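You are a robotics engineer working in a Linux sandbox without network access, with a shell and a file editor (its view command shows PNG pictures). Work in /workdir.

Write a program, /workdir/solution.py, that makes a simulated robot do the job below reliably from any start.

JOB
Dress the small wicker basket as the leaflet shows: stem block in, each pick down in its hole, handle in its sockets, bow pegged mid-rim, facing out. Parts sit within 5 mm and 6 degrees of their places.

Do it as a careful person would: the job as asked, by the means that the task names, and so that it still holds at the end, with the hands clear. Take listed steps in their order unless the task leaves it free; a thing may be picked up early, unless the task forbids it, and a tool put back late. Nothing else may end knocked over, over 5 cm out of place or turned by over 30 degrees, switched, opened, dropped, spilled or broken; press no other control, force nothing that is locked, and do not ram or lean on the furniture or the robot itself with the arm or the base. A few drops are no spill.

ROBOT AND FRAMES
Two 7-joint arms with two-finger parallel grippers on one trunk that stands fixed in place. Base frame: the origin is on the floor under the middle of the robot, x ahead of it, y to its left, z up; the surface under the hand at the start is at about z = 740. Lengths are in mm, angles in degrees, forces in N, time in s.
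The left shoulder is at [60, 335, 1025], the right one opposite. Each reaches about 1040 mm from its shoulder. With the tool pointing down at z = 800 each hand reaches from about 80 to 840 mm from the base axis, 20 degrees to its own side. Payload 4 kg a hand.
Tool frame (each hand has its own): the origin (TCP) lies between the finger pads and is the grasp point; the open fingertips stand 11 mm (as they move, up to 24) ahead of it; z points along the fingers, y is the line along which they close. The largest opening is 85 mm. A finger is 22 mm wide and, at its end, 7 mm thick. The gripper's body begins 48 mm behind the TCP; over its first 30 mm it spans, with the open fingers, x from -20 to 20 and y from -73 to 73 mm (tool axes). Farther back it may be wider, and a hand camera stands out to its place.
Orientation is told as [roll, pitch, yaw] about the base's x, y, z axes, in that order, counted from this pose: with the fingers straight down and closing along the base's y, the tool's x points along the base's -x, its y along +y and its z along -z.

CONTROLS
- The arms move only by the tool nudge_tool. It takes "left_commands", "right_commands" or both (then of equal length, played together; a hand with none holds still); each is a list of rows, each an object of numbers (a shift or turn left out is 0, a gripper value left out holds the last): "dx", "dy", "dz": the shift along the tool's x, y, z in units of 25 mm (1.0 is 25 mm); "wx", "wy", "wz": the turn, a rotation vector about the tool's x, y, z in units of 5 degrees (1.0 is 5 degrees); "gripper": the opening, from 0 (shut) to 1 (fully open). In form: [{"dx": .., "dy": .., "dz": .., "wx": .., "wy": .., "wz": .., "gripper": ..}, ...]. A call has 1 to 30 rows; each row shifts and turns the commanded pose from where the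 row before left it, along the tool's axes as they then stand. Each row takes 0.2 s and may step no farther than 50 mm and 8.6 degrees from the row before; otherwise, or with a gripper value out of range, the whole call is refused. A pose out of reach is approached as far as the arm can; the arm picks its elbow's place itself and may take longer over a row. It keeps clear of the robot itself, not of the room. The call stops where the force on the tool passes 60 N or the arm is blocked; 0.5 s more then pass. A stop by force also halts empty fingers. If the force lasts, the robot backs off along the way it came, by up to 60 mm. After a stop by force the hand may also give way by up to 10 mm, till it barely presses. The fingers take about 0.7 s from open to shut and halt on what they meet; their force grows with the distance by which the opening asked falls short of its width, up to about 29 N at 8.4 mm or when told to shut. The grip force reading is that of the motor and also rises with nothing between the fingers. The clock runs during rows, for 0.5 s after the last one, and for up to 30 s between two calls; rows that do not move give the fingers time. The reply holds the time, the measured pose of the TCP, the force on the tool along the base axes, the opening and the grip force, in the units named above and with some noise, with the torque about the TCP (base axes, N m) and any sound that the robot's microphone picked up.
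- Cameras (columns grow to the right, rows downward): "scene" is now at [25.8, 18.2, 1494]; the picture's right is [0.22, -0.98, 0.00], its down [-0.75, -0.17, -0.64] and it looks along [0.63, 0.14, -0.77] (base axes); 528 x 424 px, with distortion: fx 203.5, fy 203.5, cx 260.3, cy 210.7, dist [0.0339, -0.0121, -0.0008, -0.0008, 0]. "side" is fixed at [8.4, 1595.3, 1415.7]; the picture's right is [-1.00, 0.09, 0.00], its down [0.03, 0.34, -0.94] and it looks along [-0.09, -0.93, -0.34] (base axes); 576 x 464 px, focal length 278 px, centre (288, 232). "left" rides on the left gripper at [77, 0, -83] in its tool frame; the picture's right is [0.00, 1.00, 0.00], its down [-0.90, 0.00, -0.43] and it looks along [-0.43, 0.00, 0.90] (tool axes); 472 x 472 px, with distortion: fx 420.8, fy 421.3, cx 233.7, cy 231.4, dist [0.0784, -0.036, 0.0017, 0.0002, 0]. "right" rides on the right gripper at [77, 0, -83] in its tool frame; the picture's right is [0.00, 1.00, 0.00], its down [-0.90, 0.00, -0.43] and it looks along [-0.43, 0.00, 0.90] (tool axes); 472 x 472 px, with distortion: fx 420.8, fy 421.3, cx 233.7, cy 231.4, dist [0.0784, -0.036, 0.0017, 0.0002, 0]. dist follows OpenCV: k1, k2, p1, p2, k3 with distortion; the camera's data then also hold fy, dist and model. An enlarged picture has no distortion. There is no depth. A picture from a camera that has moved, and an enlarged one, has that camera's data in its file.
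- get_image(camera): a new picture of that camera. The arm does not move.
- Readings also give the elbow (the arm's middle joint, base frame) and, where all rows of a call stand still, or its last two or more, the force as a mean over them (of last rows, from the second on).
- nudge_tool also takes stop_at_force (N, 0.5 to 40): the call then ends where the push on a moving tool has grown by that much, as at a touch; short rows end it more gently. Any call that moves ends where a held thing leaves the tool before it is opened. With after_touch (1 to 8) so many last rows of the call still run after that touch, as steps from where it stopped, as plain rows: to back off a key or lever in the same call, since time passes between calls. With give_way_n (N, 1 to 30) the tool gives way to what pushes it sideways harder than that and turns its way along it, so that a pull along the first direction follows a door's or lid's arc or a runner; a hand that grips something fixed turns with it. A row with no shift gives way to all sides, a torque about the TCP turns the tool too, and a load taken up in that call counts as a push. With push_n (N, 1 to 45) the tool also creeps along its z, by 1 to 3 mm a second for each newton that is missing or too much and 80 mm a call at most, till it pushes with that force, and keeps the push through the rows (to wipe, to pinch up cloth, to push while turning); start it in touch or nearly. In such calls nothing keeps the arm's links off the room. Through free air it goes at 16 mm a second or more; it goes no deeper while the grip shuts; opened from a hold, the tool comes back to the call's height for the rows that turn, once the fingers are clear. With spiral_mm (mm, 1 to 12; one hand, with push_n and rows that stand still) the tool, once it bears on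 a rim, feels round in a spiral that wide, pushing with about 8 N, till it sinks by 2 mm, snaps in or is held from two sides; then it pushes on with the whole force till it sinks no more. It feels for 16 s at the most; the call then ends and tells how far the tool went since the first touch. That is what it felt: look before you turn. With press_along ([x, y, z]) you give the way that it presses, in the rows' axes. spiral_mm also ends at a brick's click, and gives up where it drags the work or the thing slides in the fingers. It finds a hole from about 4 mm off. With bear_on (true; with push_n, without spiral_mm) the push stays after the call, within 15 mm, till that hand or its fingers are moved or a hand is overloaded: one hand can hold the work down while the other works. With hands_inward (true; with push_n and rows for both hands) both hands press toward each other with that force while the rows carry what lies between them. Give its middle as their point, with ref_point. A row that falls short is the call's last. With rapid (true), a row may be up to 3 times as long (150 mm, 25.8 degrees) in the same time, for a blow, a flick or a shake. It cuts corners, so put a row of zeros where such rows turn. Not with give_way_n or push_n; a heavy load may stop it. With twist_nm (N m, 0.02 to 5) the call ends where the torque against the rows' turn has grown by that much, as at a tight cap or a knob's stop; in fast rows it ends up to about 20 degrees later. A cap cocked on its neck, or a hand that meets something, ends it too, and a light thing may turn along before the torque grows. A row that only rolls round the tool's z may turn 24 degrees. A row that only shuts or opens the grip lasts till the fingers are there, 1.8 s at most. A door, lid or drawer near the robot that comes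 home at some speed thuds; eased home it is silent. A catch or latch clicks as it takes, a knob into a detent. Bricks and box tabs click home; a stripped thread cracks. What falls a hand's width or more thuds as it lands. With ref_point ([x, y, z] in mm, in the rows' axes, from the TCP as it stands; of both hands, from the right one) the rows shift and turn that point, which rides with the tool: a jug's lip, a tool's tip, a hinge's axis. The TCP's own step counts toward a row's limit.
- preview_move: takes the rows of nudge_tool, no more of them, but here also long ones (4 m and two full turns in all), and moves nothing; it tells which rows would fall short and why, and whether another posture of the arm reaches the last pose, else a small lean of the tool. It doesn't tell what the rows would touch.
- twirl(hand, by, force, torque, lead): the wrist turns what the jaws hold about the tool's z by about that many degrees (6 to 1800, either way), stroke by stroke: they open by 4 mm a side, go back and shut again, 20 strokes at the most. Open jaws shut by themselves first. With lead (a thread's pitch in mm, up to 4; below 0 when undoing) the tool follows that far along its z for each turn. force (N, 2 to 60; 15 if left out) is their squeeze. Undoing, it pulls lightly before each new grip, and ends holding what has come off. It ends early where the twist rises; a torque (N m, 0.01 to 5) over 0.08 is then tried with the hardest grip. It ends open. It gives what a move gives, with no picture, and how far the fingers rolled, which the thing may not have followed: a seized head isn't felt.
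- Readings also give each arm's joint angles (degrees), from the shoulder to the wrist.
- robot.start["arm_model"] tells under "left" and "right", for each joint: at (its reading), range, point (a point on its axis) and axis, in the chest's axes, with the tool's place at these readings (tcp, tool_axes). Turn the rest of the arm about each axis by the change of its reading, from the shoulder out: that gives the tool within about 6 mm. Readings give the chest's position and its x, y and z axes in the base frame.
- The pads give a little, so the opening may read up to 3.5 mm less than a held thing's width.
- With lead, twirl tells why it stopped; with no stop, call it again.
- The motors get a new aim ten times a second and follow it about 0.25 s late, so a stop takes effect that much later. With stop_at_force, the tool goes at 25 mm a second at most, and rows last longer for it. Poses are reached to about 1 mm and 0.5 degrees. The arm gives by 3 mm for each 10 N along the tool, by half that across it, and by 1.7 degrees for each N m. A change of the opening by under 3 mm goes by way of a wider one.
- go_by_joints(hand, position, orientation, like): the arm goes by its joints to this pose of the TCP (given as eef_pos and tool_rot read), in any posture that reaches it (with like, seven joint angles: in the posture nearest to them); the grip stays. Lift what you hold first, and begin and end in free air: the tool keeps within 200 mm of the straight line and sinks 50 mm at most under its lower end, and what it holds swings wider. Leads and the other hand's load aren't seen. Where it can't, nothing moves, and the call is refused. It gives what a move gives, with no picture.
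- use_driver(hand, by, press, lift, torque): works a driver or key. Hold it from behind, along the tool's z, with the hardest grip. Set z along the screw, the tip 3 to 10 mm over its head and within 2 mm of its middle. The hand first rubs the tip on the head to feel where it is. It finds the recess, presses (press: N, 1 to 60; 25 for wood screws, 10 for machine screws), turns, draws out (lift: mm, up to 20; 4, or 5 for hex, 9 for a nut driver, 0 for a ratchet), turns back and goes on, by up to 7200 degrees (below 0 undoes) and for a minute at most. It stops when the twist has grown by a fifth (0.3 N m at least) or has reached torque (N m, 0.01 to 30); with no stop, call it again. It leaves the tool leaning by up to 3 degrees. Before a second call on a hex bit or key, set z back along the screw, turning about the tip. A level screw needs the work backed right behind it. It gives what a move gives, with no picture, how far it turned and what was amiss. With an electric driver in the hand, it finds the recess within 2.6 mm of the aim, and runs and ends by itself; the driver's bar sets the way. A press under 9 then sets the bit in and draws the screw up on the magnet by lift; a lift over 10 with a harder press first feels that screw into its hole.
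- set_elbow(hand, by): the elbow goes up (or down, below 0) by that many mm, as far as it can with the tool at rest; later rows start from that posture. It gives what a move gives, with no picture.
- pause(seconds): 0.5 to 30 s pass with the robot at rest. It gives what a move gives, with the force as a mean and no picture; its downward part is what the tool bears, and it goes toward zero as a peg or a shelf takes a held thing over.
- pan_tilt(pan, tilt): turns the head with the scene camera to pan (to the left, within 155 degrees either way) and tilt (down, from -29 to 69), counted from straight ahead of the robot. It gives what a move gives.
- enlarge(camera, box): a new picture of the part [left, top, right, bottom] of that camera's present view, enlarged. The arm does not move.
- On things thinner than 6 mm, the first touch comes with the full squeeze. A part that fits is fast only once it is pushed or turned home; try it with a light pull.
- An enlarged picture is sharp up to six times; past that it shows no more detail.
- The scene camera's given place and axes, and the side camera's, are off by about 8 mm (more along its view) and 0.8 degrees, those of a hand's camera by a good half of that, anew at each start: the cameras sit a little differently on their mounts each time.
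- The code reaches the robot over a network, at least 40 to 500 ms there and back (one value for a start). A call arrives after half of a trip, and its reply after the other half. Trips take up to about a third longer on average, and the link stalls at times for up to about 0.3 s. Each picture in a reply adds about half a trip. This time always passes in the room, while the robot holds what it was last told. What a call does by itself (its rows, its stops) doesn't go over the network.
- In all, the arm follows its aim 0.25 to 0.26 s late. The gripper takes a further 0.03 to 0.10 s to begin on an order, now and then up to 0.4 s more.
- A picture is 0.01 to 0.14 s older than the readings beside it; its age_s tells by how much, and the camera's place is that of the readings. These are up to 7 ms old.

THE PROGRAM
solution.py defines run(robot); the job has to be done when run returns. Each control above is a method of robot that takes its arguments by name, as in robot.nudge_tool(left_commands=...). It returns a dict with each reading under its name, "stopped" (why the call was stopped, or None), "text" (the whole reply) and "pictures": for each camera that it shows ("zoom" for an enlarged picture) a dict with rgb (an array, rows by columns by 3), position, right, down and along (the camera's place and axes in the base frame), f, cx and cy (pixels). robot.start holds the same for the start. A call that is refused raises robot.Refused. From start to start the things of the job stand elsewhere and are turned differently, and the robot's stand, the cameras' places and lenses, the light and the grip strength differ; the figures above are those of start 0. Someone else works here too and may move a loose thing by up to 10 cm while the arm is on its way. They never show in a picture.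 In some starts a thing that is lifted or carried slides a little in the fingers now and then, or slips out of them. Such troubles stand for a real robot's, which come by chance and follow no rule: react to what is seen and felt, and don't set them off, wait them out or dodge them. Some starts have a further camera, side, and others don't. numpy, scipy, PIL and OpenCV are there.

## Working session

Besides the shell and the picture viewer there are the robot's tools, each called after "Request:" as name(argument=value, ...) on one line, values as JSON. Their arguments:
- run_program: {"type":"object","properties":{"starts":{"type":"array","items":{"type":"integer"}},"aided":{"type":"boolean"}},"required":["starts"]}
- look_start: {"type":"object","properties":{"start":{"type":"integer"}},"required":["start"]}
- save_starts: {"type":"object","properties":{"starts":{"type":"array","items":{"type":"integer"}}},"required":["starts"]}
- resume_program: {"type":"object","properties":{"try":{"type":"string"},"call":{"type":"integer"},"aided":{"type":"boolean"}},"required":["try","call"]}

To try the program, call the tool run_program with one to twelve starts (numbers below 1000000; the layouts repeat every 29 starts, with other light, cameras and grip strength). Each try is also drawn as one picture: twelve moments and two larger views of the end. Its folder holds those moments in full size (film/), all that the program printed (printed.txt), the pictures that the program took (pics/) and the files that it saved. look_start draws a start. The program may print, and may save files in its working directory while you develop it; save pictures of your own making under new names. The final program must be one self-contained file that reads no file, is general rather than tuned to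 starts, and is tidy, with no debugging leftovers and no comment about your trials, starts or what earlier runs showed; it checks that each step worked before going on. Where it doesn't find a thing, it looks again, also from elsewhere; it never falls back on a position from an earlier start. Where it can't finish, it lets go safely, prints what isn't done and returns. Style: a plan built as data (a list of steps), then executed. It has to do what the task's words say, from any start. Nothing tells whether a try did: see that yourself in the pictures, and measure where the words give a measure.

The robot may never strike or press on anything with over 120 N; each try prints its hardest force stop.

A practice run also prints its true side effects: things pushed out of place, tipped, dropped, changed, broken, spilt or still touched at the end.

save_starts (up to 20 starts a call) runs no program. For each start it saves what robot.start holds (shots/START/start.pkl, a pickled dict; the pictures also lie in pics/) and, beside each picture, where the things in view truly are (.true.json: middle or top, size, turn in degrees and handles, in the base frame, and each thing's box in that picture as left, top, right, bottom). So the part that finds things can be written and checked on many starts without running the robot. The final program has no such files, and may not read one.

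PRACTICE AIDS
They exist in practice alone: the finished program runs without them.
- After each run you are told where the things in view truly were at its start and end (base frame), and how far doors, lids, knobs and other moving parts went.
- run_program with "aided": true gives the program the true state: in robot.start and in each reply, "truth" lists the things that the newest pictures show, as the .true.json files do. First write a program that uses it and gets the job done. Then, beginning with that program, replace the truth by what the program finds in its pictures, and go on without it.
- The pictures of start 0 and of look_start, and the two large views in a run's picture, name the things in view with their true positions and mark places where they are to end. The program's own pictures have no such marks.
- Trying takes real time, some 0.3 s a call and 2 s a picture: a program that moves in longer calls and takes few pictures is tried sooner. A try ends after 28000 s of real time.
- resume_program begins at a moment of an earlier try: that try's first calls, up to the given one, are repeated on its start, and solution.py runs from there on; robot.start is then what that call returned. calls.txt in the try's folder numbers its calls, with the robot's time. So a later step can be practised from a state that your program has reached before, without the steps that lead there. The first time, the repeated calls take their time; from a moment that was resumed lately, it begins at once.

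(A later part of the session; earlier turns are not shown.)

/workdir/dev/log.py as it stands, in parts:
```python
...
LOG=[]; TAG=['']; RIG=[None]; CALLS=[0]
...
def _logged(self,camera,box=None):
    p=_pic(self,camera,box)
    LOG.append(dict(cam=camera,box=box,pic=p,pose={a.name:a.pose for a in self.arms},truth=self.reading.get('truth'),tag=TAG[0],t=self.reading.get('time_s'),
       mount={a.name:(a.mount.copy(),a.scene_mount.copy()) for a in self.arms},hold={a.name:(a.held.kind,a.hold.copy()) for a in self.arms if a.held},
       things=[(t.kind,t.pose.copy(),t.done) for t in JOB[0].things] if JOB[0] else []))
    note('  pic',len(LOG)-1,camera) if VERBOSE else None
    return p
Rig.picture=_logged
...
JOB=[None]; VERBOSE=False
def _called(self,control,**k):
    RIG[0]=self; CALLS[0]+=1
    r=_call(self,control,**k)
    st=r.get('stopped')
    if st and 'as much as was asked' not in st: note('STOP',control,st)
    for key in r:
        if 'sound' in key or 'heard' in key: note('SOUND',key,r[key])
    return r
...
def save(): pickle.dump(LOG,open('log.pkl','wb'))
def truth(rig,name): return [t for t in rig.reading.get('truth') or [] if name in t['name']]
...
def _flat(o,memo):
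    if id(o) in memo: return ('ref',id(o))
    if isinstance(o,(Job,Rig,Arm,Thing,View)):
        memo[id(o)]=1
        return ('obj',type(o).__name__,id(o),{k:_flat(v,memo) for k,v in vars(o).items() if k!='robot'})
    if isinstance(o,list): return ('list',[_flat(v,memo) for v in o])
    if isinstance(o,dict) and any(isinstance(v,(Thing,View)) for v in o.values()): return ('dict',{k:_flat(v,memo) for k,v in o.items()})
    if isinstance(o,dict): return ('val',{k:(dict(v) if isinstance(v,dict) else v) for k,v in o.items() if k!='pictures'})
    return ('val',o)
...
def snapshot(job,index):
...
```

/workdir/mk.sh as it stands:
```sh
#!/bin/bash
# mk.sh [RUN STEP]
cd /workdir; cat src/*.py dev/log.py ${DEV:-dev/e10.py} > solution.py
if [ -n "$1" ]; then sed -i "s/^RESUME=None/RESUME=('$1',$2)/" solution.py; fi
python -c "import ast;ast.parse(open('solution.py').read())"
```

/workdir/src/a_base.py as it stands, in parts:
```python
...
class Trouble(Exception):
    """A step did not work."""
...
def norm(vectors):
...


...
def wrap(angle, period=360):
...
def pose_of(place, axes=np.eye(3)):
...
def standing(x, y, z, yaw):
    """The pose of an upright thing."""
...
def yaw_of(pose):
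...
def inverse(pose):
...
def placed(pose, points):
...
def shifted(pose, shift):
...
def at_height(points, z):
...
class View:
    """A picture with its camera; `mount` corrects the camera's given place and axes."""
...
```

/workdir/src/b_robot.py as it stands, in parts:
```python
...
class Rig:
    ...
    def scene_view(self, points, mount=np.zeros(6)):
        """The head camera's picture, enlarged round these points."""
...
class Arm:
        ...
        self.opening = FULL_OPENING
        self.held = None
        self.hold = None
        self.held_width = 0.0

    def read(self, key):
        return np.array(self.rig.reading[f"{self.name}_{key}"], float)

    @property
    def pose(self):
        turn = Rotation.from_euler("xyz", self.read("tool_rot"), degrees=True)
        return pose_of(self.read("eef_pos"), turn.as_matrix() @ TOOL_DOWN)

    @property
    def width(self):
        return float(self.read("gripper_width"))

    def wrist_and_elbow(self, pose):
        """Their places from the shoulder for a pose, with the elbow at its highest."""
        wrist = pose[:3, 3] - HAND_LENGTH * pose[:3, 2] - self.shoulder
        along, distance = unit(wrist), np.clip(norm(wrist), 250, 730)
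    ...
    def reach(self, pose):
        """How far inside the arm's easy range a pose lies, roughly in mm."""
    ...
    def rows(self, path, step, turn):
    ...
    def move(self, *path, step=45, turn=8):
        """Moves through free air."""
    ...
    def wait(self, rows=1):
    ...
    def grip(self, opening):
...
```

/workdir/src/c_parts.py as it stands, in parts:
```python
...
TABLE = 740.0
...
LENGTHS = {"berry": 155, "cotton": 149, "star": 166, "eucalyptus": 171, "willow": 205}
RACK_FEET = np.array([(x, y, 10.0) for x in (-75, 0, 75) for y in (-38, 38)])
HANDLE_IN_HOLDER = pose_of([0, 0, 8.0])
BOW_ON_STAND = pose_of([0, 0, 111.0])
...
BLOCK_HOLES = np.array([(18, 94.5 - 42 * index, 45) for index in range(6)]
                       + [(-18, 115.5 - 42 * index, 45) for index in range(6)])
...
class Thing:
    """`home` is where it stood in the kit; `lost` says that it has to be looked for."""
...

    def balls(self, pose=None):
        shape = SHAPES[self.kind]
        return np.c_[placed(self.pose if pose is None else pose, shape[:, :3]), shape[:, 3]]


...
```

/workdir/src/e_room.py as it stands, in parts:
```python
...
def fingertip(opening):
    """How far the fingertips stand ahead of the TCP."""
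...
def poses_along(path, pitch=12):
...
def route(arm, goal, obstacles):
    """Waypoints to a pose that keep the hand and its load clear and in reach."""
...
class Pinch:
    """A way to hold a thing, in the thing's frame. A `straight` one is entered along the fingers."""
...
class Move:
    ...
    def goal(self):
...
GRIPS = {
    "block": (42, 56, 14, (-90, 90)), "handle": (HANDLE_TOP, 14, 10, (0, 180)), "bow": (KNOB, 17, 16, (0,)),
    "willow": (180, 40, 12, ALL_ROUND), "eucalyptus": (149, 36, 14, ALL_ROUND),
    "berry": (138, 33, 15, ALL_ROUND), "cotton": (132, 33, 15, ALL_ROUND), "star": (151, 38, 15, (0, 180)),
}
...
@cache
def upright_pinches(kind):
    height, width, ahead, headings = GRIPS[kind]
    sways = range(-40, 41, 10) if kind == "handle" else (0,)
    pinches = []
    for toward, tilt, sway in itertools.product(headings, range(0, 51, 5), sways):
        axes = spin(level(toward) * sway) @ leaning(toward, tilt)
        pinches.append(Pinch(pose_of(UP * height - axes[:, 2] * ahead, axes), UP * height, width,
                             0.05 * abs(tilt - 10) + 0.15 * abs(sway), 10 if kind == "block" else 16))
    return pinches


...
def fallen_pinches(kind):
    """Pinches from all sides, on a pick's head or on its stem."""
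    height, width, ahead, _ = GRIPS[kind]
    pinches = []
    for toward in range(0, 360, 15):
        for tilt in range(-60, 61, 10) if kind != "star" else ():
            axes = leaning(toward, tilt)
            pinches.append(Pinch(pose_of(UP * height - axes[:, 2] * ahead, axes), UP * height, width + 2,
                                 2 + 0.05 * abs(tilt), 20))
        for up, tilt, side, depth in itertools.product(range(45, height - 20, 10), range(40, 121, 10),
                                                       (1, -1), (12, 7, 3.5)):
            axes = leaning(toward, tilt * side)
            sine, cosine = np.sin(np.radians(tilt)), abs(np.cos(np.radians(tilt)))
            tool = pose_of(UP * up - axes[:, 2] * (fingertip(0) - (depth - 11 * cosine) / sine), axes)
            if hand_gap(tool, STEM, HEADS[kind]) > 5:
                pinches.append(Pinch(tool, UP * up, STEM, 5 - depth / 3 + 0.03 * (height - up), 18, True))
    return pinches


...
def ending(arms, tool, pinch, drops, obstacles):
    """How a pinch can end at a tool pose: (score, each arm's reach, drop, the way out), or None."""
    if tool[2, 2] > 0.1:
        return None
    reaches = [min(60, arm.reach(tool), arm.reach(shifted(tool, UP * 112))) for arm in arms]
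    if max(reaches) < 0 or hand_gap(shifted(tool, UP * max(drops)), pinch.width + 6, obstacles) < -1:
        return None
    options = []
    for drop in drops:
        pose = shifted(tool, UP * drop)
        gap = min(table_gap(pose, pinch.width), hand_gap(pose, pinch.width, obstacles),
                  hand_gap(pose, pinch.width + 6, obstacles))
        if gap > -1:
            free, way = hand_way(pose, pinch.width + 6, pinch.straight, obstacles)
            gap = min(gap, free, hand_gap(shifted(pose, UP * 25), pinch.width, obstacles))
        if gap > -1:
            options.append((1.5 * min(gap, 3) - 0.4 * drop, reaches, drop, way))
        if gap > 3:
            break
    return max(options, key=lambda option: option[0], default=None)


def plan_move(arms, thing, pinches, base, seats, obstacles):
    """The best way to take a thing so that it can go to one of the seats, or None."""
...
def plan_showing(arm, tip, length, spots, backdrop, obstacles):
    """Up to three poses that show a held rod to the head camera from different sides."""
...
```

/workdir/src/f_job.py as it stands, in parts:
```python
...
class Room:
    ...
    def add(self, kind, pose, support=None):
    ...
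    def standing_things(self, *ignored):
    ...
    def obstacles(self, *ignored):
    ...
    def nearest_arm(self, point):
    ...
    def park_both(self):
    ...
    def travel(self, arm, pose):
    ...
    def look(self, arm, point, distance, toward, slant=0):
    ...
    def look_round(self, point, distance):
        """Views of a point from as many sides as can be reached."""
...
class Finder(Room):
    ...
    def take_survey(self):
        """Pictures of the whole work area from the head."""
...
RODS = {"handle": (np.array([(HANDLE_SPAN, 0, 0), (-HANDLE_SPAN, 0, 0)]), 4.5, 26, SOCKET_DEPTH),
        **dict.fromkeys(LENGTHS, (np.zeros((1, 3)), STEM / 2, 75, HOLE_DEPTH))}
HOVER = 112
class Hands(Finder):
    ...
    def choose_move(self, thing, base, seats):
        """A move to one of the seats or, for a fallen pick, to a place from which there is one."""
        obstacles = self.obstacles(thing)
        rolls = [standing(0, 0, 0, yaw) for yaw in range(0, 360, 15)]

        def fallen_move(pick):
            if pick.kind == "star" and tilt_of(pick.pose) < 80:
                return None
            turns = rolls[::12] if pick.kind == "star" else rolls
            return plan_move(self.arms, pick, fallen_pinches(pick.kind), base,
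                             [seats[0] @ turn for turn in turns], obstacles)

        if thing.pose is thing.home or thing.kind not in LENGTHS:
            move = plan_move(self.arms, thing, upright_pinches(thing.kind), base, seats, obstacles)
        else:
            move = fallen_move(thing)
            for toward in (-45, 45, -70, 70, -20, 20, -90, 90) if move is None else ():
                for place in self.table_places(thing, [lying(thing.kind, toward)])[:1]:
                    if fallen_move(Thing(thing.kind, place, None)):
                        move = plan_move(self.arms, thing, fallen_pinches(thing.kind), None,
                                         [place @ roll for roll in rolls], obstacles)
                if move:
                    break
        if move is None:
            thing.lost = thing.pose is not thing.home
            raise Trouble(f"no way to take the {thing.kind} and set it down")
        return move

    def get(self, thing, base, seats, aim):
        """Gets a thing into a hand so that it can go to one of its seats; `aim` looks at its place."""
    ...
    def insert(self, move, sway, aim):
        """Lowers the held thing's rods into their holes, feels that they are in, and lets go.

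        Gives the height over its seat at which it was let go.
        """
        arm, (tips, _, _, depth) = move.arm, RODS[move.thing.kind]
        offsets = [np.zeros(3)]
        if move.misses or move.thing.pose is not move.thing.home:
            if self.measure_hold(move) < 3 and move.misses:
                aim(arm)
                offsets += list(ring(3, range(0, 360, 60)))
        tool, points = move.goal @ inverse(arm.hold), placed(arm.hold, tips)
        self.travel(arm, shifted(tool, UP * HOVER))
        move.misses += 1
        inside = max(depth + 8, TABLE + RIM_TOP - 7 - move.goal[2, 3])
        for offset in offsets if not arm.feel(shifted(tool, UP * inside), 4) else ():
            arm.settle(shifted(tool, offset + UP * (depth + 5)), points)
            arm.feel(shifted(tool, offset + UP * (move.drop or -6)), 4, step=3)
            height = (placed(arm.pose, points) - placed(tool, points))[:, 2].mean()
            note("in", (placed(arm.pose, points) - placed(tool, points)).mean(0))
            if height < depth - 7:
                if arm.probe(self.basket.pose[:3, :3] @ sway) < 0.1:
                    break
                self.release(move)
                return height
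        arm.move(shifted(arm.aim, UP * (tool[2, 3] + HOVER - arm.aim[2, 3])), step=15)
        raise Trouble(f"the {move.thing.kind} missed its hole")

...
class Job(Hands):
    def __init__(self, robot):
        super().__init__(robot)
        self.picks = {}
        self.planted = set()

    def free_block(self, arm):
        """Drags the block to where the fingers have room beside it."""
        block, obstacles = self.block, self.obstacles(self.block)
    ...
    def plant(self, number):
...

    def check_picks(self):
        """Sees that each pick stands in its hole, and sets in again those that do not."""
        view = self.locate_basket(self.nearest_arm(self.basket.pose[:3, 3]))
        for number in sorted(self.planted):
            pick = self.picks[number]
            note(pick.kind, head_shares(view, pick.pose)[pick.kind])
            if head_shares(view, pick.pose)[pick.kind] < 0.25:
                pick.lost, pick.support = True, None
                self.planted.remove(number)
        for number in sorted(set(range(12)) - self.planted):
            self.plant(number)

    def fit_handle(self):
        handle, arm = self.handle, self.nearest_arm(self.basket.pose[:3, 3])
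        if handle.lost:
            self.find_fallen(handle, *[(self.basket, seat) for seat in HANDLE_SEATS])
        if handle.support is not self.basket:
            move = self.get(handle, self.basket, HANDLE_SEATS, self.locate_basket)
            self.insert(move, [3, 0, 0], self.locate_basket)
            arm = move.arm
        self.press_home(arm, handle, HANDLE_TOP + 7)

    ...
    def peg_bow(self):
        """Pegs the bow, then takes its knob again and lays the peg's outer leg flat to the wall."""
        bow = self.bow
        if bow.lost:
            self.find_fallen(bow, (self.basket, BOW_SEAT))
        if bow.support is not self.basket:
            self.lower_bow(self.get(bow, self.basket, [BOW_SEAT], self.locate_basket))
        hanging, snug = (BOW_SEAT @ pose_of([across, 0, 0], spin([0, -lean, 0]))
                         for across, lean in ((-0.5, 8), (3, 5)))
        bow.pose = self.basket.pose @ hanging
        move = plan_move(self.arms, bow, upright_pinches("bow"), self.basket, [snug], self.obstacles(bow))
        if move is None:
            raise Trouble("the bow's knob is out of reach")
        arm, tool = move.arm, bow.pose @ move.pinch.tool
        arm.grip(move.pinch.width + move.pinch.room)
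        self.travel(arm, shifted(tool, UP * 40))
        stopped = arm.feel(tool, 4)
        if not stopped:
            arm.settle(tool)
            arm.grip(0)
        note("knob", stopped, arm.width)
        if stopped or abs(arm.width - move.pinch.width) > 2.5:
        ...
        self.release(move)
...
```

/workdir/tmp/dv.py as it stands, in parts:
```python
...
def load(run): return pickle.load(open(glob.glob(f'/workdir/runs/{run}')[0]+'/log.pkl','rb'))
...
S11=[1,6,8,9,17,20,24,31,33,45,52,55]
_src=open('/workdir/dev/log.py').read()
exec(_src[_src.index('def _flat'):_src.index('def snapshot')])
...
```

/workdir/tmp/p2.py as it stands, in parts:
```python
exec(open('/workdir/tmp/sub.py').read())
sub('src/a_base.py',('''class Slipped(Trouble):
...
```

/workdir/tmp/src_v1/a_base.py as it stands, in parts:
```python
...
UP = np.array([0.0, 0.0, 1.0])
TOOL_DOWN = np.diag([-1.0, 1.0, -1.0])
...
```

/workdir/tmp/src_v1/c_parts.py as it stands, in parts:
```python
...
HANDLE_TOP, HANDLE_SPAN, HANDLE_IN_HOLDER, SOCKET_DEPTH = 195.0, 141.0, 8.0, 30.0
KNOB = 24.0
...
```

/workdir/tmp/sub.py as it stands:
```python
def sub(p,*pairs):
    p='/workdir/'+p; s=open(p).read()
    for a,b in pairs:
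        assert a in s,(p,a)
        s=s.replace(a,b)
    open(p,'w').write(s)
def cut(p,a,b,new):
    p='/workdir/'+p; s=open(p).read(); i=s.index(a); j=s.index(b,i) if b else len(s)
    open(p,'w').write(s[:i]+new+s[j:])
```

```bash
cd /workdir && cat > tmp/p3.py <<'E'
exec(open('/workdir/tmp/sub.py').read())
sub('src/c_parts.py',('''    def balls(self, pose=None):''','''    @property
    def at_home(self):
        return np.allclose(self.pose, self.home)

    def balls(self, pose=None):'''))
sub('src/f_job.py',
('if thing.pose is thing.home or thing.kind','if thing.at_home or thing.kind'),
('thing.lost = thing.pose is not thing.home','thing.lost = not thing.at_home'),
('move.thing.pose is not move.thing.home','not move.thing.at_home'),
('Thing(thing.kind, place, None)','Thing(thing.kind, place, thing.home)'),
('''        self.planted = set()

''','''        self.planted = set()
        self.missing = []

'''))
cut('src/f_job.py','    def check_picks','    def fit_handle','''    def check_picks(self):
        """Sees that each pick stands in its hole, and sets in again those that do not."""
        if not self.missing:
            view = self.locate_basket(self.nearest_arm(self.basket.pose[:3, 3]))
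            for number in sorted(self.planted):
                pick = self.picks[number]
                note(pick.kind, head_shares(view, pick.pose)[pick.kind])
                if head_shares(view, pick.pose)[pick.kind] < 0.25:
                    pick.lost, pick.support = True, None
                    self.missing.append(number)
        while self.missing:
            self.plant(self.missing[0])
            self.missing.pop(0)

''')
E
python tmp/p3.py
cat > tmp/dry.py <<'E'
import json,sys
exec(open('/workdir/tmp/dv.py').read())
NOTES=[]; CLOCK=[0]; MINGAP=[]
def note(*w): NOTES.append(' '.join(('%.0f'%x if isinstance(x,float) else str(x)) for x in w))
class Fake:
    Refused=KeyError
    def __init__(s,n): s.start=pickle.load(open(f'/workdir/shots/{n}/start.pkl','rb'))
def setpose(a,p):
    a.aim=p; a.rig.reading[a.name+'_eef_pos']=p[:3,3]; a.rig.reading[a.name+'_tool_rot']=Rotation.from_matrix(p[:3,:3]@TOOL_DOWN).as_euler('xyz',degrees=True)
def _move(a,*path,step=45,turn=8):
    CLOCK[0]+=0.2*len(a.rows(path,step,turn))+0.9
    r=min(a.reach(p) for p in poses_along([a.aim]+list(path)))
    if r<-12: note('!!reach',r,a.name,path[-1][:3,3])
    setpose(a,path[-1])
def _feel(a,goal,force,step=5):
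    CLOCK[0]+=0.2*len(a.rows([goal],step,2))+0.9
    if sys._getframe(1).f_code.co_name=='touch': setpose(a,shifted(goal,UP*12)); return True
    if sys._getframe(1).f_code.co_name=='lower': setpose(a,shifted(goal,UP*7)); return True
    setpose(a,goal); return False
def _grip(a,o):
    a.opening=o; CLOCK[0]+=1.5
    f=sys._getframe(1)
    a.rig.reading[a.name+'_gripper_width']=f.f_locals['move'].pinch.width if o==0 and 'move' in f.f_locals else o
def _joints(a,p,q): CLOCK[0]+=1.3; setpose(a,p)
Arm.move,Arm.feel,Arm.grip,Arm.joints_to=_move,_feel,_grip,_joints
Arm.probe=lambda a,s:1; Arm.view=Arm.lift_elbow=lambda a:None; Arm.wait=lambda a,n=1:None
block_holes=lambda *a:{}; fit_block=lambda p,*a:(p,12); fit_held_block=lambda v,p:p; fit_outline=lambda v,p,o:(p,1)
head_shares=lambda v,p:dict.fromkeys(LENGTHS,1.)
class Back(View):
    def wood(s,pts):
        rays=pts.reshape(-1,3)-s.place; rays/=norm(rays)[:,None]
        o=s.job.obstacles(); o=o[::2]; d=o[:,:3]-s.place
        miss=np.sqrt((norm(d)**2-(rays@d.T)**2).clip(0))-o[:,3]-3
        hit=s.place+rays*((TABLE-s.place[2])/rays[:,2:])
        return ((miss.min(1)<0)|(hit[:,0]<s.edge))*1.
class Dry(Job):
    def setup(s,n):
        T=json.load(open(f'/workdir/shots/{n}/pics/000_scene.true.json'))['things']
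        for cam in ('left','right','side'):
            f=f'/workdir/shots/{n}/pics/000_{cam}.true.json'
            if os.path.exists(f): T+=[t for t in json.load(open(f))['things'] if not any(u['name']==t['name'] and norm(np.array(u['centre'])-t['centre'])<9 for u in T)]
        g=lambda k:[t for t in T if k in t['name']]
        b=g('stem block')[0]; s.block=s.add('block',standing(*b['centre'][:2],TABLE,b['yaw']+90))
        b=g('wicker')[0]; s.basket=s.add('basket',standing(*b['centre'][:2],TABLE,b['yaw']+90))
        b=g('bow')[0]; st=s.add('stand',standing(b['centre'][0]+6.5,b['centre'][1]+2,TABLE,0)); s.bow=s.add('bow',st.pose@BOW_ON_STAND,st)
        off=st.pose[:3,3]-[545.5,-236,TABLE]
        h=s.add('holder',standing(555+off[0],556+off[1],TABLE,0)); s.handle=s.add('handle',h.pose@HANDLE_IN_HOLDER,h)
        for y,kinds in ((-103,'cotton star berry eucalyptus willow willow'),(422,'cotton berry eucalyptus star willow willow')):
            r=s.add('rack',standing(495+off[0],y+off[1],TABLE,0))
            for k,f in zip(kinds.split(),RACK_FEET): s.add(k,r.pose@pose_of(f),r)
        s.edge=362+off[0]
        for a in s.arms: setpose(a,a.rest)
        s.rig.scene_view=lambda *a:View(s.rig.scene_frame)
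    def locate_basket(s,arm,point=None):
        s.look(arm,placed(s.basket.pose,UP*104) if point is None else point,340,yaw_of(s.basket.pose))
    def locate_block(s,arm): s.look(arm,placed(s.block.pose,UP*45),360,yaw_of(s.block.pose))
    def locate_hole(s,arm,number): s.locate_basket(arm,placed(s.block.pose,BLOCK_HOLES[number]*[1,.7,1]))
    def touch(s,arm,thing,top,force=5,shift=np.zeros(3)):
        if shift.any(): note('!!drag',shift); thing.pose=shifted(thing.pose,shift)
        return Job.touch(s,arm,thing,top,force,shift)
    def measure_hold(s,move):
        arm,(tips,radius,length,_)=move.arm,RODS[move.thing.kind]
        spots=[placed(s.basket.pose,[-ahead,aside*arm.side,30]) for aside in (40,90,0,-50) for ahead in (135,160,200)]
        B=Back(s.rig.scene_frame); B.job=s; B.edge=s.edge
        for tip in tips:
            for p in plan_showing(arm,tip,length,spots,B,s.obstacles()): s.travel(arm,p)
        return 0
    def insert(s,move,sway,aim):
        if MISS and move.thing.at_home:
            tool=move.goal@inverse(move.arm.hold); s.travel(move.arm,shifted(tool,UP*HOVER)); move.misses=1
        return Job.insert(s,move,sway,aim)
MISS=False
def dry(n,steps=PLAN[7:]):
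    j=Dry(Fake(n)); j.setup(n); NOTES.clear(); CLOCK[0]=0
    for st in steps:
        try: getattr(j,st.action.__name__)(*st.arguments)
        except Trouble as t:
            note('!!',st.name,t)
            for a in j.arms: a.held=None; setpose(a,a.rest)
    j.park_both()
    return j
if __name__=='__main__':
    MISS='miss' in sys.argv
    for n in [int(a) for a in sys.argv[1:] if a.isdigit()] or range(29):
        t=time.time(); j=dry(n)
        takes=[x.split() for x in NOTES if x.startswith('take')]
        print(n,'%.0fs cpu %.0fs'%(time.time()-t,CLOCK[0]),j.basket.pose[:2,3],' '.join(f"{x[2][0]}{wrap(float(x[4])):.0f}/{x[6]}/{x[10]}" for x in takes),'loose',sum('loosened' in x for x in NOTES),[x for x in NOTES if x.startswith('!!')],flush=True)
E
(python tmp/dry.py 0 1 2 3 4 5 6 7 8 9 10 11 12 13 14 > tmp/d1.txt 2>&1 &  python tmp/dry.py 15 16 17 18 19 20 21 22 23 24 25 26 27 28 > tmp/d2.txt 2>&1; wait); cat tmp/d1.txt tmp/d2.txt
```

```text
0 17s cpu 515s [623. 144.] l90/0/30 l-40/10/0 l-80/25/0 l-70/10/0 l-70/20/0 l-90/10/0 r70/25/0 l-10/10/0 l0/15/0 l-60/10/0 l0/10/15 l0/10/3 l0/10/15 l0/14/0 l0/40/0 loose 0 []
1 6s cpu 527s [655. 114.] l-90/5/32 l-10/15/0 l-70/25/0 l-60/20/0 r70/35/0 l-60/15/0 r70/30/0 l0/15/0 l0/20/0 l-60/10/0 r0/20/15 l0/10/3 l0/10/15 l0/22/0 l0/50/0 loose 0 []
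2 16s cpu 484s [601.  44.] l90/0/30 r40/20/0 r60/20/0 l-70/10/0 l-80/25/0 l-100/10/0 r60/15/0 l-10/10/0 r0/10/0 l-60/10/0 r0/10/15 l0/10/3 l0/10/15 l0/18/0 loose 0 ['!! bow pegged mid-rim no way to take the bow and set it down']
3 7s cpu 512s [634. 178.] l-90/0/30 l-40/10/0 l-60/15/0 l-60/15/0 l-80/25/0 l-70/10/0 r70/25/0 l-10/10/0 l0/15/0 l-60/10/0 l0/10/15 l0/10/3 l0/10/15 l0/22/0 l0/40/0 loose 0 []
4 16s cpu 515s [616. 134.] l-90/0/30 l-40/10/0 l-80/25/0 l-70/10/0 l-60/15/0 l-90/10/0 r70/20/0 l-10/10/0 l0/15/0 l-60/10/0 l0/10/15 l0/10/3 l0/10/15 l0/14/0 l0/40/0 loose 0 []
5 13s cpu 517s [595. 135.] l-90/0/30 l-40/10/0 l-80/25/0 l-100/10/0 l-70/15/0 l-100/10/0 r70/20/0 l-10/10/0 l0/15/0 l-60/10/0 l0/10/15 l0/10/3 l0/10/15 l0/25/0 l0/40/0 loose 0 []
6 15s cpu 531s [666. 147.] l90/25/42 l-50/25/0 r70/45/0 l-60/20/0 l-70/25/0 l-70/15/0 r70/35/0 l0/15/0 l0/15/0 l-60/10/0 r0/25/15 l0/10/3 l0/10/15 l0/22/0 l0/45/0 loose 0 []
7 11s cpu 517s [601. 143.] l-90/0/30 l-40/10/0 l-80/25/0 l-100/10/0 l-70/15/0 l-100/10/0 r70/25/0 l-10/10/0 l0/15/0 l-60/10/0 l0/10/15 l0/10/3 l0/10/15 l0/25/0 l0/40/0 loose 0 []
8 8s cpu 547s [733. 115.] l-90/15/36 l-10/30/0 r60/45/0 l-60/40/0 r70/50/0 l-70/50/0 r70/40/0 l0/15/0 l0/30/0 l-60/25/0 r10/25/15 l0/20/6 l0/20/18 l0/31/0 r0/30/0 loose 0 []
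9 5s cpu 491s [549.  57.] l-90/0/30 l-100/10/0 r60/15/0 l-100/10/0 r60/10/0 l-100/10/0 r60/10/0 l-10/10/0 r0/10/0 l-60/10/0 r0/10/15 l0/10/3 l0/10/15 l0/20/0 loose 0 ['!! bow pegged mid-rim no way to take the bow and set it down']
10 14s cpu 515s [616. 136.] l-90/0/30 l-40/10/0 l-80/25/0 l-60/10/0 l-60/15/0 l-80/10/0 r70/20/0 l-10/10/0 l0/15/0 l-60/10/0 l0/10/15 l0/10/3 l0/10/15 l0/14/0 l0/40/0 loose 0 []
11 5s cpu 513s [619. 150.] l-90/0/30 l-60/10/0 l-70/15/0 l-60/10/0 l-80/25/0 l-80/10/0 r70/25/0 l-10/10/0 l0/15/0 l-60/10/0 l0/10/15 l0/10/3 l0/10/15 l0/14/0 l0/40/0 loose 0 []
12 8s cpu 513s [611. 150.] l-90/0/30 l-40/10/0 l-80/25/0 l-60/10/0 l-60/15/0 l-70/10/0 r60/15/0 l-10/10/0 l0/15/0 l-60/10/0 l0/10/15 l0/10/3 l0/10/15 l0/14/0 l0/40/0 loose 0 ['!!reach -19 left [545.53 160.37 946.26]', '!!reach -22 left [ 340.  500. 1150.]']
13 9s cpu 528s [658. 117.] l-90/5/32 l-10/15/0 l-70/25/0 l-60/20/0 r70/35/0 l-60/15/0 r70/30/0 l0/15/0 l0/20/0 l-60/10/0 r0/20/15 l0/10/3 l0/10/15 l0/22/0 l0/50/0 loose 0 []
14 14s cpu 525s [569.  90.] l-90/0/30 l-60/10/0 l-70/20/0 l-100/10/0 l-60/10/0 l-100/10/0 r60/10/0 l-10/5/0 l0/15/0 l-60/10/0 r0/10/15 l0/10/3 l0/10/15 l0/25/0 l0/40/0 loose 0 []
15 7s cpu 515s [606. 163.] l-90/0/30 l-70/10/0 l-80/15/0 l-80/10/0 l-80/25/0 l-100/10/0 r70/20/0 l-10/10/0 l0/15/0 l-60/10/0 l0/10/15 l0/10/3 l0/10/15 l0/14/0 l0/40/0 loose 0 []
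16 6s cpu 512s [614. 169.] l-90/0/30 l-60/10/0 l-70/15/0 l-60/10/0 l-80/25/0 l-70/10/0 r70/20/0 l-10/10/0 l0/15/0 l-60/10/0 l0/10/15 l0/10/3 l0/10/15 l0/14/0 l0/25/0 loose 0 []
17 20s cpu 540s [723. 136.] l-90/10/34 l-30/25/0 r60/50/0 l-70/40/0 l-50/30/9 l-70/35/0 r70/50/0 l0/15/0 l0/20/0 l-50/15/0 l0/25/15 l0/20/6 l0/15/15 l0/31/0 l0/50/0 loose 1 []
18 7s cpu 515s [606. 155.] l-90/0/30 l-70/10/0 l-80/15/0 l-80/10/0 l-80/25/0 l-100/10/0 r70/20/0 l-10/10/0 l0/15/0 l-60/10/0 l0/10/15 l0/10/3 l0/10/15 l0/30/0 l0/40/0 loose 0 []
19 6s cpu 534s [556. 152.] l-90/0/30 l-100/10/0 l-80/15/0 l-100/10/0 r60/20/0 l-100/10/0 l-90/10/0 l-10/10/0 l0/15/0 l-60/10/0 l0/10/15 l0/10/3 l0/10/15 l0/10/0 l0/35/0 loose 0 ['!!drag [-15.   0.   0.]']
20 6s cpu 510s [611. 174.] l-90/0/30 l-50/10/0 l-70/15/0 l60/10/0 l-80/25/0 l-60/10/0 r60/15/0 l-10/10/0 l0/15/0 l-60/10/0 l0/10/15 l0/10/3 l0/10/15 l0/14/0 r0/25/0 loose 0 []
21 7s cpu 520s [661. 185.] l-90/0/30 l-50/15/0 l-80/35/0 l-60/20/0 r70/45/0 l-60/10/0 r70/40/0 l0/15/0 l0/15/0 l-60/10/0 l0/25/15 l0/10/3 l0/10/15 l0/27/0 l0/45/0 loose 0 []
22 7s cpu 545s [634. 136.] l-90/0/30 l-20/10/0 l-80/30/0 l-70/15/0 r70/35/0 l-80/10/0 r70/30/0 l0/15/0 l0/20/0 l-60/10/0 r0/20/15 l0/10/3 l0/10/15 l0/22/0 l0/45/0 loose 0 ['!!drag [-15.   0.   0.]']
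23 5s cpu 491s [558.  62.] l-90/30/44 l-90/10/0 r60/15/0 l-90/10/0 r60/10/0 l-100/10/0 r60/10/0 l-10/10/0 r0/10/0 l-60/10/0 r0/10/15 l0/10/3 l0/10/15 l0/25/0 loose 0 ['!! bow pegged mid-rim no way to take the bow and set it down']
24 7s cpu 534s [535.  55.] l-90/0/30 l-100/10/0 l-60/10/0 l-100/10/0 r60/10/0 l-100/10/0 r60/10/0 r0/30/0 l0/15/0 l-60/0/0 r10/5/15 l0/10/3 l0/5/15 l0/15/0 l0/45/0 loose 0 []
25 6s cpu 513s [581. 154.] l-90/0/30 l-100/10/0 l-80/15/0 l-100/10/0 l-80/25/0 l-100/10/0 l-90/15/0 l-10/10/0 l0/15/0 l-60/10/0 l0/10/15 l0/10/3 l0/10/15 l0/15/0 l0/40/0 loose 0 []
26 8s cpu 530s [707. 176.] l-90/0/30 l-10/20/0 r70/50/0 l-60/35/0 r70/50/0 l-70/45/0 r70/40/0 l0/15/0 l0/15/0 l-50/15/0 l0/25/15 l0/15/3 l0/15/15 l0/32/0 r0/30/0 loose 0 []
27 5s cpu 492s [569.  70.] l-90/0/30 l-80/10/0 r60/15/0 l-90/10/0 r60/10/0 l-100/10/0 r60/10/0 l-10/10/0 r0/10/0 l-60/10/0 r0/10/15 l0/10/3 l0/10/15 l0/25/0 loose 0 ['!! bow pegged mid-rim no way to take the bow and set it down']
28 6s cpu 516s [600. 171.] l-90/0/30 l-80/10/0 l-80/15/0 l-90/10/0 l-80/25/0 l-100/10/0 r70/25/0 l-10/10/0 l0/15/0 l-60/10/0 l0/10/15 l0/10/3 l0/10/15 l0/30/0 l0/40/0 loose 0 []
```

```bash
cd /workdir && cat > tmp/p4.py <<'E'
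exec(open('/workdir/tmp/sub.py').read())
sub('src/e_room.py',
('''"handle": (HANDLE_TOP, 14, 10, (0, 180)), "bow": (KNOB, 17, 16, (0,)),
''','''"handle": (HANDLE_TOP, 14, 10, (0, 180)),
    "bow": (KNOB, 17, 16, range(-40, 41, 10)),
'''),
('''        pinches.append(Pinch(pose_of(UP * height - axes[:, 2] * ahead, axes), UP * height, width,
                             0.05 * abs(tilt - 10) + 0.15 * abs(sway), 10 if kind == "block" else 16))
''','''        cost = 0.05 * abs(tilt - 10) + 0.15 * abs(sway)
        if kind == "bow":
            ahead, cost = ahead_for(12 if abs(toward) <= 10 else 9, tilt), cost + 0.03 * abs(toward)
        pinches.append(Pinch(pose_of(UP * height - axes[:, 2] * ahead, axes), UP * height, width, cost,
                             10 if kind == "block" else 16))
'''),
('''@cache
def upright_pinches''','''def ahead_for(depth, tilt):
    """How far ahead of the TCP a point lies when tilted fingers reach this deep past it."""
    return fingertip(0) - (depth - 11 * np.sin(np.radians(abs(tilt)))) / np.cos(np.radians(tilt))


@cache
def upright_pinches'''),
('''            sine, cosine = np.sin(np.radians(tilt)), abs(np.cos(np.radians(tilt)))
            tool = pose_of(UP * up - axes[:, 2] * (fingertip(0) - (depth - 11 * cosine) / sine), axes)
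''','''            tool = pose_of(UP * up - axes[:, 2] * ahead_for(depth, 90 - tilt), axes)
'''),
('''[min(60, arm.reach(tool), arm.reach(shifted(tool, UP * 112))) for arm in arms]''',
 '''[min(60, *(arm.reach(shifted(tool, UP * rise)) for rise in (0, 60, 115))) for arm in arms]'''))
sub('src/f_job.py',('''        move = plan_move(self.arms, bow, upright_pinches("bow"), self.basket, [snug], self.obstacles(bow))
''','''        move = plan_move([self.move.arm], bow, upright_pinches("bow"), self.basket, [snug], self.obstacles(bow))
'''))
sub('dev/log.py',('isinstance(o,(Job,Rig,Arm,Thing,View))','isinstance(o,(Job,Rig,Arm,Thing,View,Move,Pinch))'),
('things=[(t.kind,t.pose.copy(),t.done) for t in JOB[0].things]','things=[(t.kind,t.pose.copy(),t.lost) for t in JOB[0].things]'),
("    note('  pic',len(LOG)-1,camera) if VERBOSE else None\n",""),
("if st and 'as much as was asked' not in st:","if st and 'as much as was asked' not in st and 'left the tool' not in st:"))
E
python tmp/p4.py
cat >> dev/log.py <<'E'

_carry=carry_out; STEP=[0]
def carry_out(job,name,*a,**k):
    JOB[0]=job; TAG[0]=name; note('==',STEP[0],name,'call',CALLS[0],'pic',len(LOG)); snapshot(job,STEP[0]); STEP[0]+=1
    return _carry(job,name,*a,**k)
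_run=run
def run(robot):
    try: _run(robot)
    except Exception: note('CRASH',traceback.format_exc()[-900:])
    if JOB[0]:
        j=JOB[0]
        try:
            j.rig.scene_view(placed(j.basket.pose,[(x,y,z) for x in (-90,60) for y in (-170,170) for z in (0,280)]))
            T=j.rig.reading.get('truth') or []
            note('END',[(t['name'].split()[-2][:4],t['tilt']) for t in T if t['tilt']>1])
        except Exception: pass
    save()
E
cat > dev/none.py <<'E'
E
cat > dev/e15.py <<'E'

# drops some picks on purpose and gathers views of them
import random
RNG=random.Random(int(abs(time.time())*1000)%100000)
DROPPED=[]; DROP_AT={1,5,10,11,8}
def _find(self,thing,*places):
    if thing in DROPPED: raise Trouble('skip')
    DROPPED.append(thing)
    last=at_height(placed(thing.pose,UP*60),TABLE+50)
    a=len(LOG); self.look_round(last,470)
    known=[placed(t.pose,UP*LENGTHS[t.kind]/2) for t in self.standing_things() if t.kind==thing.kind]+SEEN
    self.take_survey()
    T=[t for t in truth(self.rig,thing.kind) if all(norm(k-t['centre'])>8 for k in known)]
    note('FALLEN',thing.kind,'from',thing.pose[:3,3],[(t['centre'],t['tilt'],t['foot_top_z']) for t in T],'pics',a)
    if T:
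        SEEN.append(np.array(T[0]['centre']))
        if T[0]['centre'][2]>700: self.look_round(np.array(T[0]['centre']),330)
    pickle.dump(dict(kind=thing.kind,last=thing.pose,truth=T,first=a,end=len(LOG),things=[(t.kind,t.pose) for t in self.standing_things()]),open(f'fall{len(DROPPED)}.pkl','wb'))
    raise Trouble('skip')
SEEN=[]
Finder.find_fallen=_find
_insert=Hands.insert
def _ins(self,move,sway,aim):
    number=[n for n,p in self.picks.items() if p is move.thing]
    if number and number[0] in DROP_AT:
        arm=move.arm; tool=move.goal@inverse(arm.hold)
        poses=[arm.aim]+list(poses_along([arm.aim]+route(arm,shifted(tool,UP*HOVER),self.obstacles())+[shifted(tool,UP*60)]))
        k=RNG.randrange(len(poses)); note('DROP',k,len(poses))
        arm.move(*(poses[:k+1][::-2][::-1]),step=30)
        thing,arm.held=arm.held,None; thing.pose,thing.lost=arm.pose@arm.hold,True
        arm.grip(move.pinch.width+14); arm.wait(4)
        raise Trouble('dropped on purpose')
    return _insert(self,move,sway,aim)
Hands.insert=_ins
E
sed -i 's#dev/e10.py#dev/none.py#' mk.sh; sed -i 's/^exec(_src.*/exec(_src[_src.index("def _flat"):_src.index("def snapshot")])/' tmp/dv.py
python tmp/dry.py 2 9 12 23 27 8 0 | cut -c1-400; DEV=dev/e15.py ./mk.sh
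```

```text
2 15s cpu 537s [601.  44.] l90/0/30 r40/20/0 r70/25/0 l-70/10/0 l-80/25/0 l-100/10/0 r60/15/0 l-10/10/0 r0/10/0 l-60/10/0 r0/10/15 l0/10/3 l0/10/15 l0/18/0 r-40/30/0 loose 0 []
9 6s cpu 544s [549.  57.] l-90/0/30 l-100/10/0 r60/15/0 l-100/10/0 r60/10/0 l-100/10/0 r60/10/0 l-10/10/0 r0/10/0 l-60/10/0 r0/10/15 l0/10/3 l0/10/15 l0/20/0 r-40/30/0 loose 0 []
12 9s cpu 508s [611. 150.] l-90/0/30 l-40/10/0 l-80/25/0 l-60/10/0 l-60/15/0 l-70/10/0 r60/15/0 l-10/10/0 l0/15/0 l-60/10/0 l0/10/15 l0/10/3 l0/10/15 l0/14/0 l-40/30/0 loose 0 []
23 5s cpu 544s [558.  62.] l-90/30/44 l-80/10/0 r60/15/0 l-90/10/0 r60/10/0 l-100/10/0 r60/10/0 l-10/10/0 r0/10/0 l-60/10/0 r0/10/15 l0/10/3 l0/10/15 l0/25/0 r-30/35/0 loose 0 []
27 7s cpu 545s [569.  70.] l-90/0/30 l-80/10/0 r60/15/0 l-90/10/0 r60/10/0 l-100/10/0 r60/10/0 l-10/10/0 r0/10/0 l-60/10/0 r0/10/15 l0/10/3 l0/10/15 l0/25/0 r-30/35/0 loose 0 []
8 7s cpu 548s [733. 115.] l-90/15/36 l-10/30/0 r60/45/0 l-60/40/0 r70/50/0 l-70/50/0 r70/40/0 l0/15/0 l0/30/0 l-60/25/0 r10/25/15 l0/20/6 l0/20/18 l0/31/0 r30/30/0 loose 0 []
0 13s cpu 514s [623. 144.] l90/0/30 l-40/10/0 l-80/25/0 l-70/10/0 l-70/20/0 l-90/10/0 r70/25/0 l-10/10/0 l0/15/0 l-60/10/0 l0/10/15 l0/10/3 l0/10/15 l0/18/0 r-20/40/0 loose 0 []
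```

```bash
cd /workdir && ls && wc -l src/*.py && cat mk.sh && cat dev/log.py && cat dev/e15.py
```

```text
dev
mk.sh
pics
runs
shots
solution.py
src
start0
tmp
  185 src/a_base.py
  188 src/b_robot.py
  130 src/c_parts.py
  257 src/d_vision.py
  320 src/e_room.py
  677 src/f_job.py
   58 src/g_plan.py
 1815 total
#!/bin/bash
# mk.sh [RUN STEP]
cd /workdir; cat src/*.py dev/log.py ${DEV:-dev/none.py} > solution.py
if [ -n "$1" ]; then sed -i "s/^RESUME=None/RESUME=('$1',$2)/" solution.py; fi
python -c "import ast;ast.parse(open('solution.py').read())"


import pickle, traceback, time, os
LOG=[]; TAG=['']; RIG=[None]; CALLS=[0]
OUT=open('out.txt','w')
def note(*w):
    t=RIG[0].reading.get('time_s',0) if RIG[0] else 0
    print('%4.0f'%t,*[('%.2f'%x if isinstance(x,float) else str(x).replace('\n','')) for x in w],file=OUT,flush=True)
_pic=Rig.picture
def _logged(self,camera,box=None):
    p=_pic(self,camera,box)
    LOG.append(dict(cam=camera,box=box,pic=p,pose={a.name:a.pose for a in self.arms},truth=self.reading.get('truth'),tag=TAG[0],t=self.reading.get('time_s'),
       mount={a.name:(a.mount.copy(),a.scene_mount.copy()) for a in self.arms},hold={a.name:(a.held.kind,a.hold.copy()) for a in self.arms if a.held},
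       things=[(t.kind,t.pose.copy(),t.lost) for t in JOB[0].things] if JOB[0] else []))
    return p
Rig.picture=_logged
_call=Rig.call
JOB=[None]; VERBOSE=False
def _called(self,control,**k):
    RIG[0]=self; CALLS[0]+=1
    r=_call(self,control,**k)
    st=r.get('stopped')
    if st and 'as much as was asked' not in st and 'left the tool' not in st: note('STOP',control,st)
    for key in r:
        if 'sound' in key or 'heard' in key: note('SOUND',key,r[key])
    return r
Rig.call=_called
def save(): pickle.dump(LOG,open('log.pkl','wb'))
def truth(rig,name): return [t for t in rig.reading.get('truth') or [] if name in t['name']]
np.set_printoptions(precision=1,suppress=True,linewidth=170)

def _flat(o,memo):
    if id(o) in memo: return ('ref',id(o))
    if isinstance(o,(Job,Rig,Arm,Thing,View,Move,Pinch)):
        memo[id(o)]=1
        return ('obj',type(o).__name__,id(o),{k:_flat(v,memo) for k,v in vars(o).items() if k!='robot'})
    if isinstance(o,list): return ('list',[_flat(v,memo) for v in o])
    if isinstance(o,dict) and any(isinstance(v,(Thing,View)) for v in o.values()): return ('dict',{k:_flat(v,memo) for k,v in o.items()})
    if isinstance(o,dict): return ('val',{k:(dict(v) if isinstance(v,dict) else v) for k,v in o.items() if k!='pictures'})
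    return ('val',o)
def _unflat(f,memo):
    if f[0]=='ref': return memo[f[1]]
    if f[0]=='obj':
        o=object.__new__(globals()[f[1]]); memo[f[2]]=o
        for k,v in f[3].items(): o.__dict__[k]=_unflat(v,memo)
        return o
    if f[0]=='list': return [_unflat(v,memo) for v in f[1]]
    if f[0]=='dict': return {k:_unflat(v,memo) for k,v in f[1].items()}
    return f[1]
def snapshot(job,index):
    pickle.dump((_flat(job,{}),CALLS[0]),open(f'state{index}.pkl','wb'))
def restore(robot,run,index):
    f,CALLS[0]=pickle.load(open(f'/workdir/runs/{run}/state{index}.pkl','rb'))
    job=_unflat(f,{}); job.rig.robot=robot; job.rig.reading.update(robot.start)
    return job

_carry=carry_out; STEP=[0]
def carry_out(job,name,*a,**k):
    JOB[0]=job; TAG[0]=name; note('==',STEP[0],name,'call',CALLS[0],'pic',len(LOG)); snapshot(job,STEP[0]); STEP[0]+=1
    return _carry(job,name,*a,**k)
_run=run
def run(robot):
    try: _run(robot)
    except Exception: note('CRASH',traceback.format_exc()[-900:])
    if JOB[0]:
        j=JOB[0]
        try:
            j.rig.scene_view(placed(j.basket.pose,[(x,y,z) for x in (-90,60) for y in (-170,170) for z in (0,280)]))
            T=j.rig.reading.get('truth') or []
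            note('END',[(t['name'].split()[-2][:4],t['tilt']) for t in T if t['tilt']>1])
        except Exception: pass
    save()

# drops some picks on purpose and gathers views of them
import random
RNG=random.Random(int(abs(time.time())*1000)%100000)
DROPPED=[]; DROP_AT={1,5,10,11,8}
def _find(self,thing,*places):
    if thing in DROPPED: raise Trouble('skip')
    DROPPED.append(thing)
    last=at_height(placed(thing.pose,UP*60),TABLE+50)
    a=len(LOG); self.look_round(last,470)
    known=[placed(t.pose,UP*LENGTHS[t.kind]/2) for t in self.standing_things() if t.kind==thing.kind]+SEEN
    self.take_survey()
    T=[t for t in truth(self.rig,thing.kind) if all(norm(k-t['centre'])>8 for k in known)]
    note('FALLEN',thing.kind,'from',thing.pose[:3,3],[(t['centre'],t['tilt'],t['foot_top_z']) for t in T],'pics',a)
    if T:
        SEEN.append(np.array(T[0]['centre']))
        if T[0]['centre'][2]>700: self.look_round(np.array(T[0]['centre']),330)
    pickle.dump(dict(kind=thing.kind,last=thing.pose,truth=T,first=a,end=len(LOG),things=[(t.kind,t.pose) for t in self.standing_things()]),open(f'fall{len(DROPPED)}.pkl','wb'))
    raise Trouble('skip')
SEEN=[]
Finder.find_fallen=_find
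_insert=Hands.insert
def _ins(self,move,sway,aim):
    number=[n for n,p in self.picks.items() if p is move.thing]
    if number and number[0] in DROP_AT:
        arm=move.arm; tool=move.goal@inverse(arm.hold)
        poses=[arm.aim]+list(poses_along([arm.aim]+route(arm,shifted(tool,UP*HOVER),self.obstacles())+[shifted(tool,UP*60)]))
        k=RNG.randrange(len(poses)); note('DROP',k,len(poses))
        arm.move(*(poses[:k+1][::-2][::-1]),step=30)
        thing,arm.held=arm.held,None; thing.pose,thing.lost=arm.pose@arm.hold,True
        arm.grip(move.pinch.width+14); arm.wait(4)
        raise Trouble('dropped on purpose')
    return _insert(self,move,sway,aim)
Hands.insert=_ins
```

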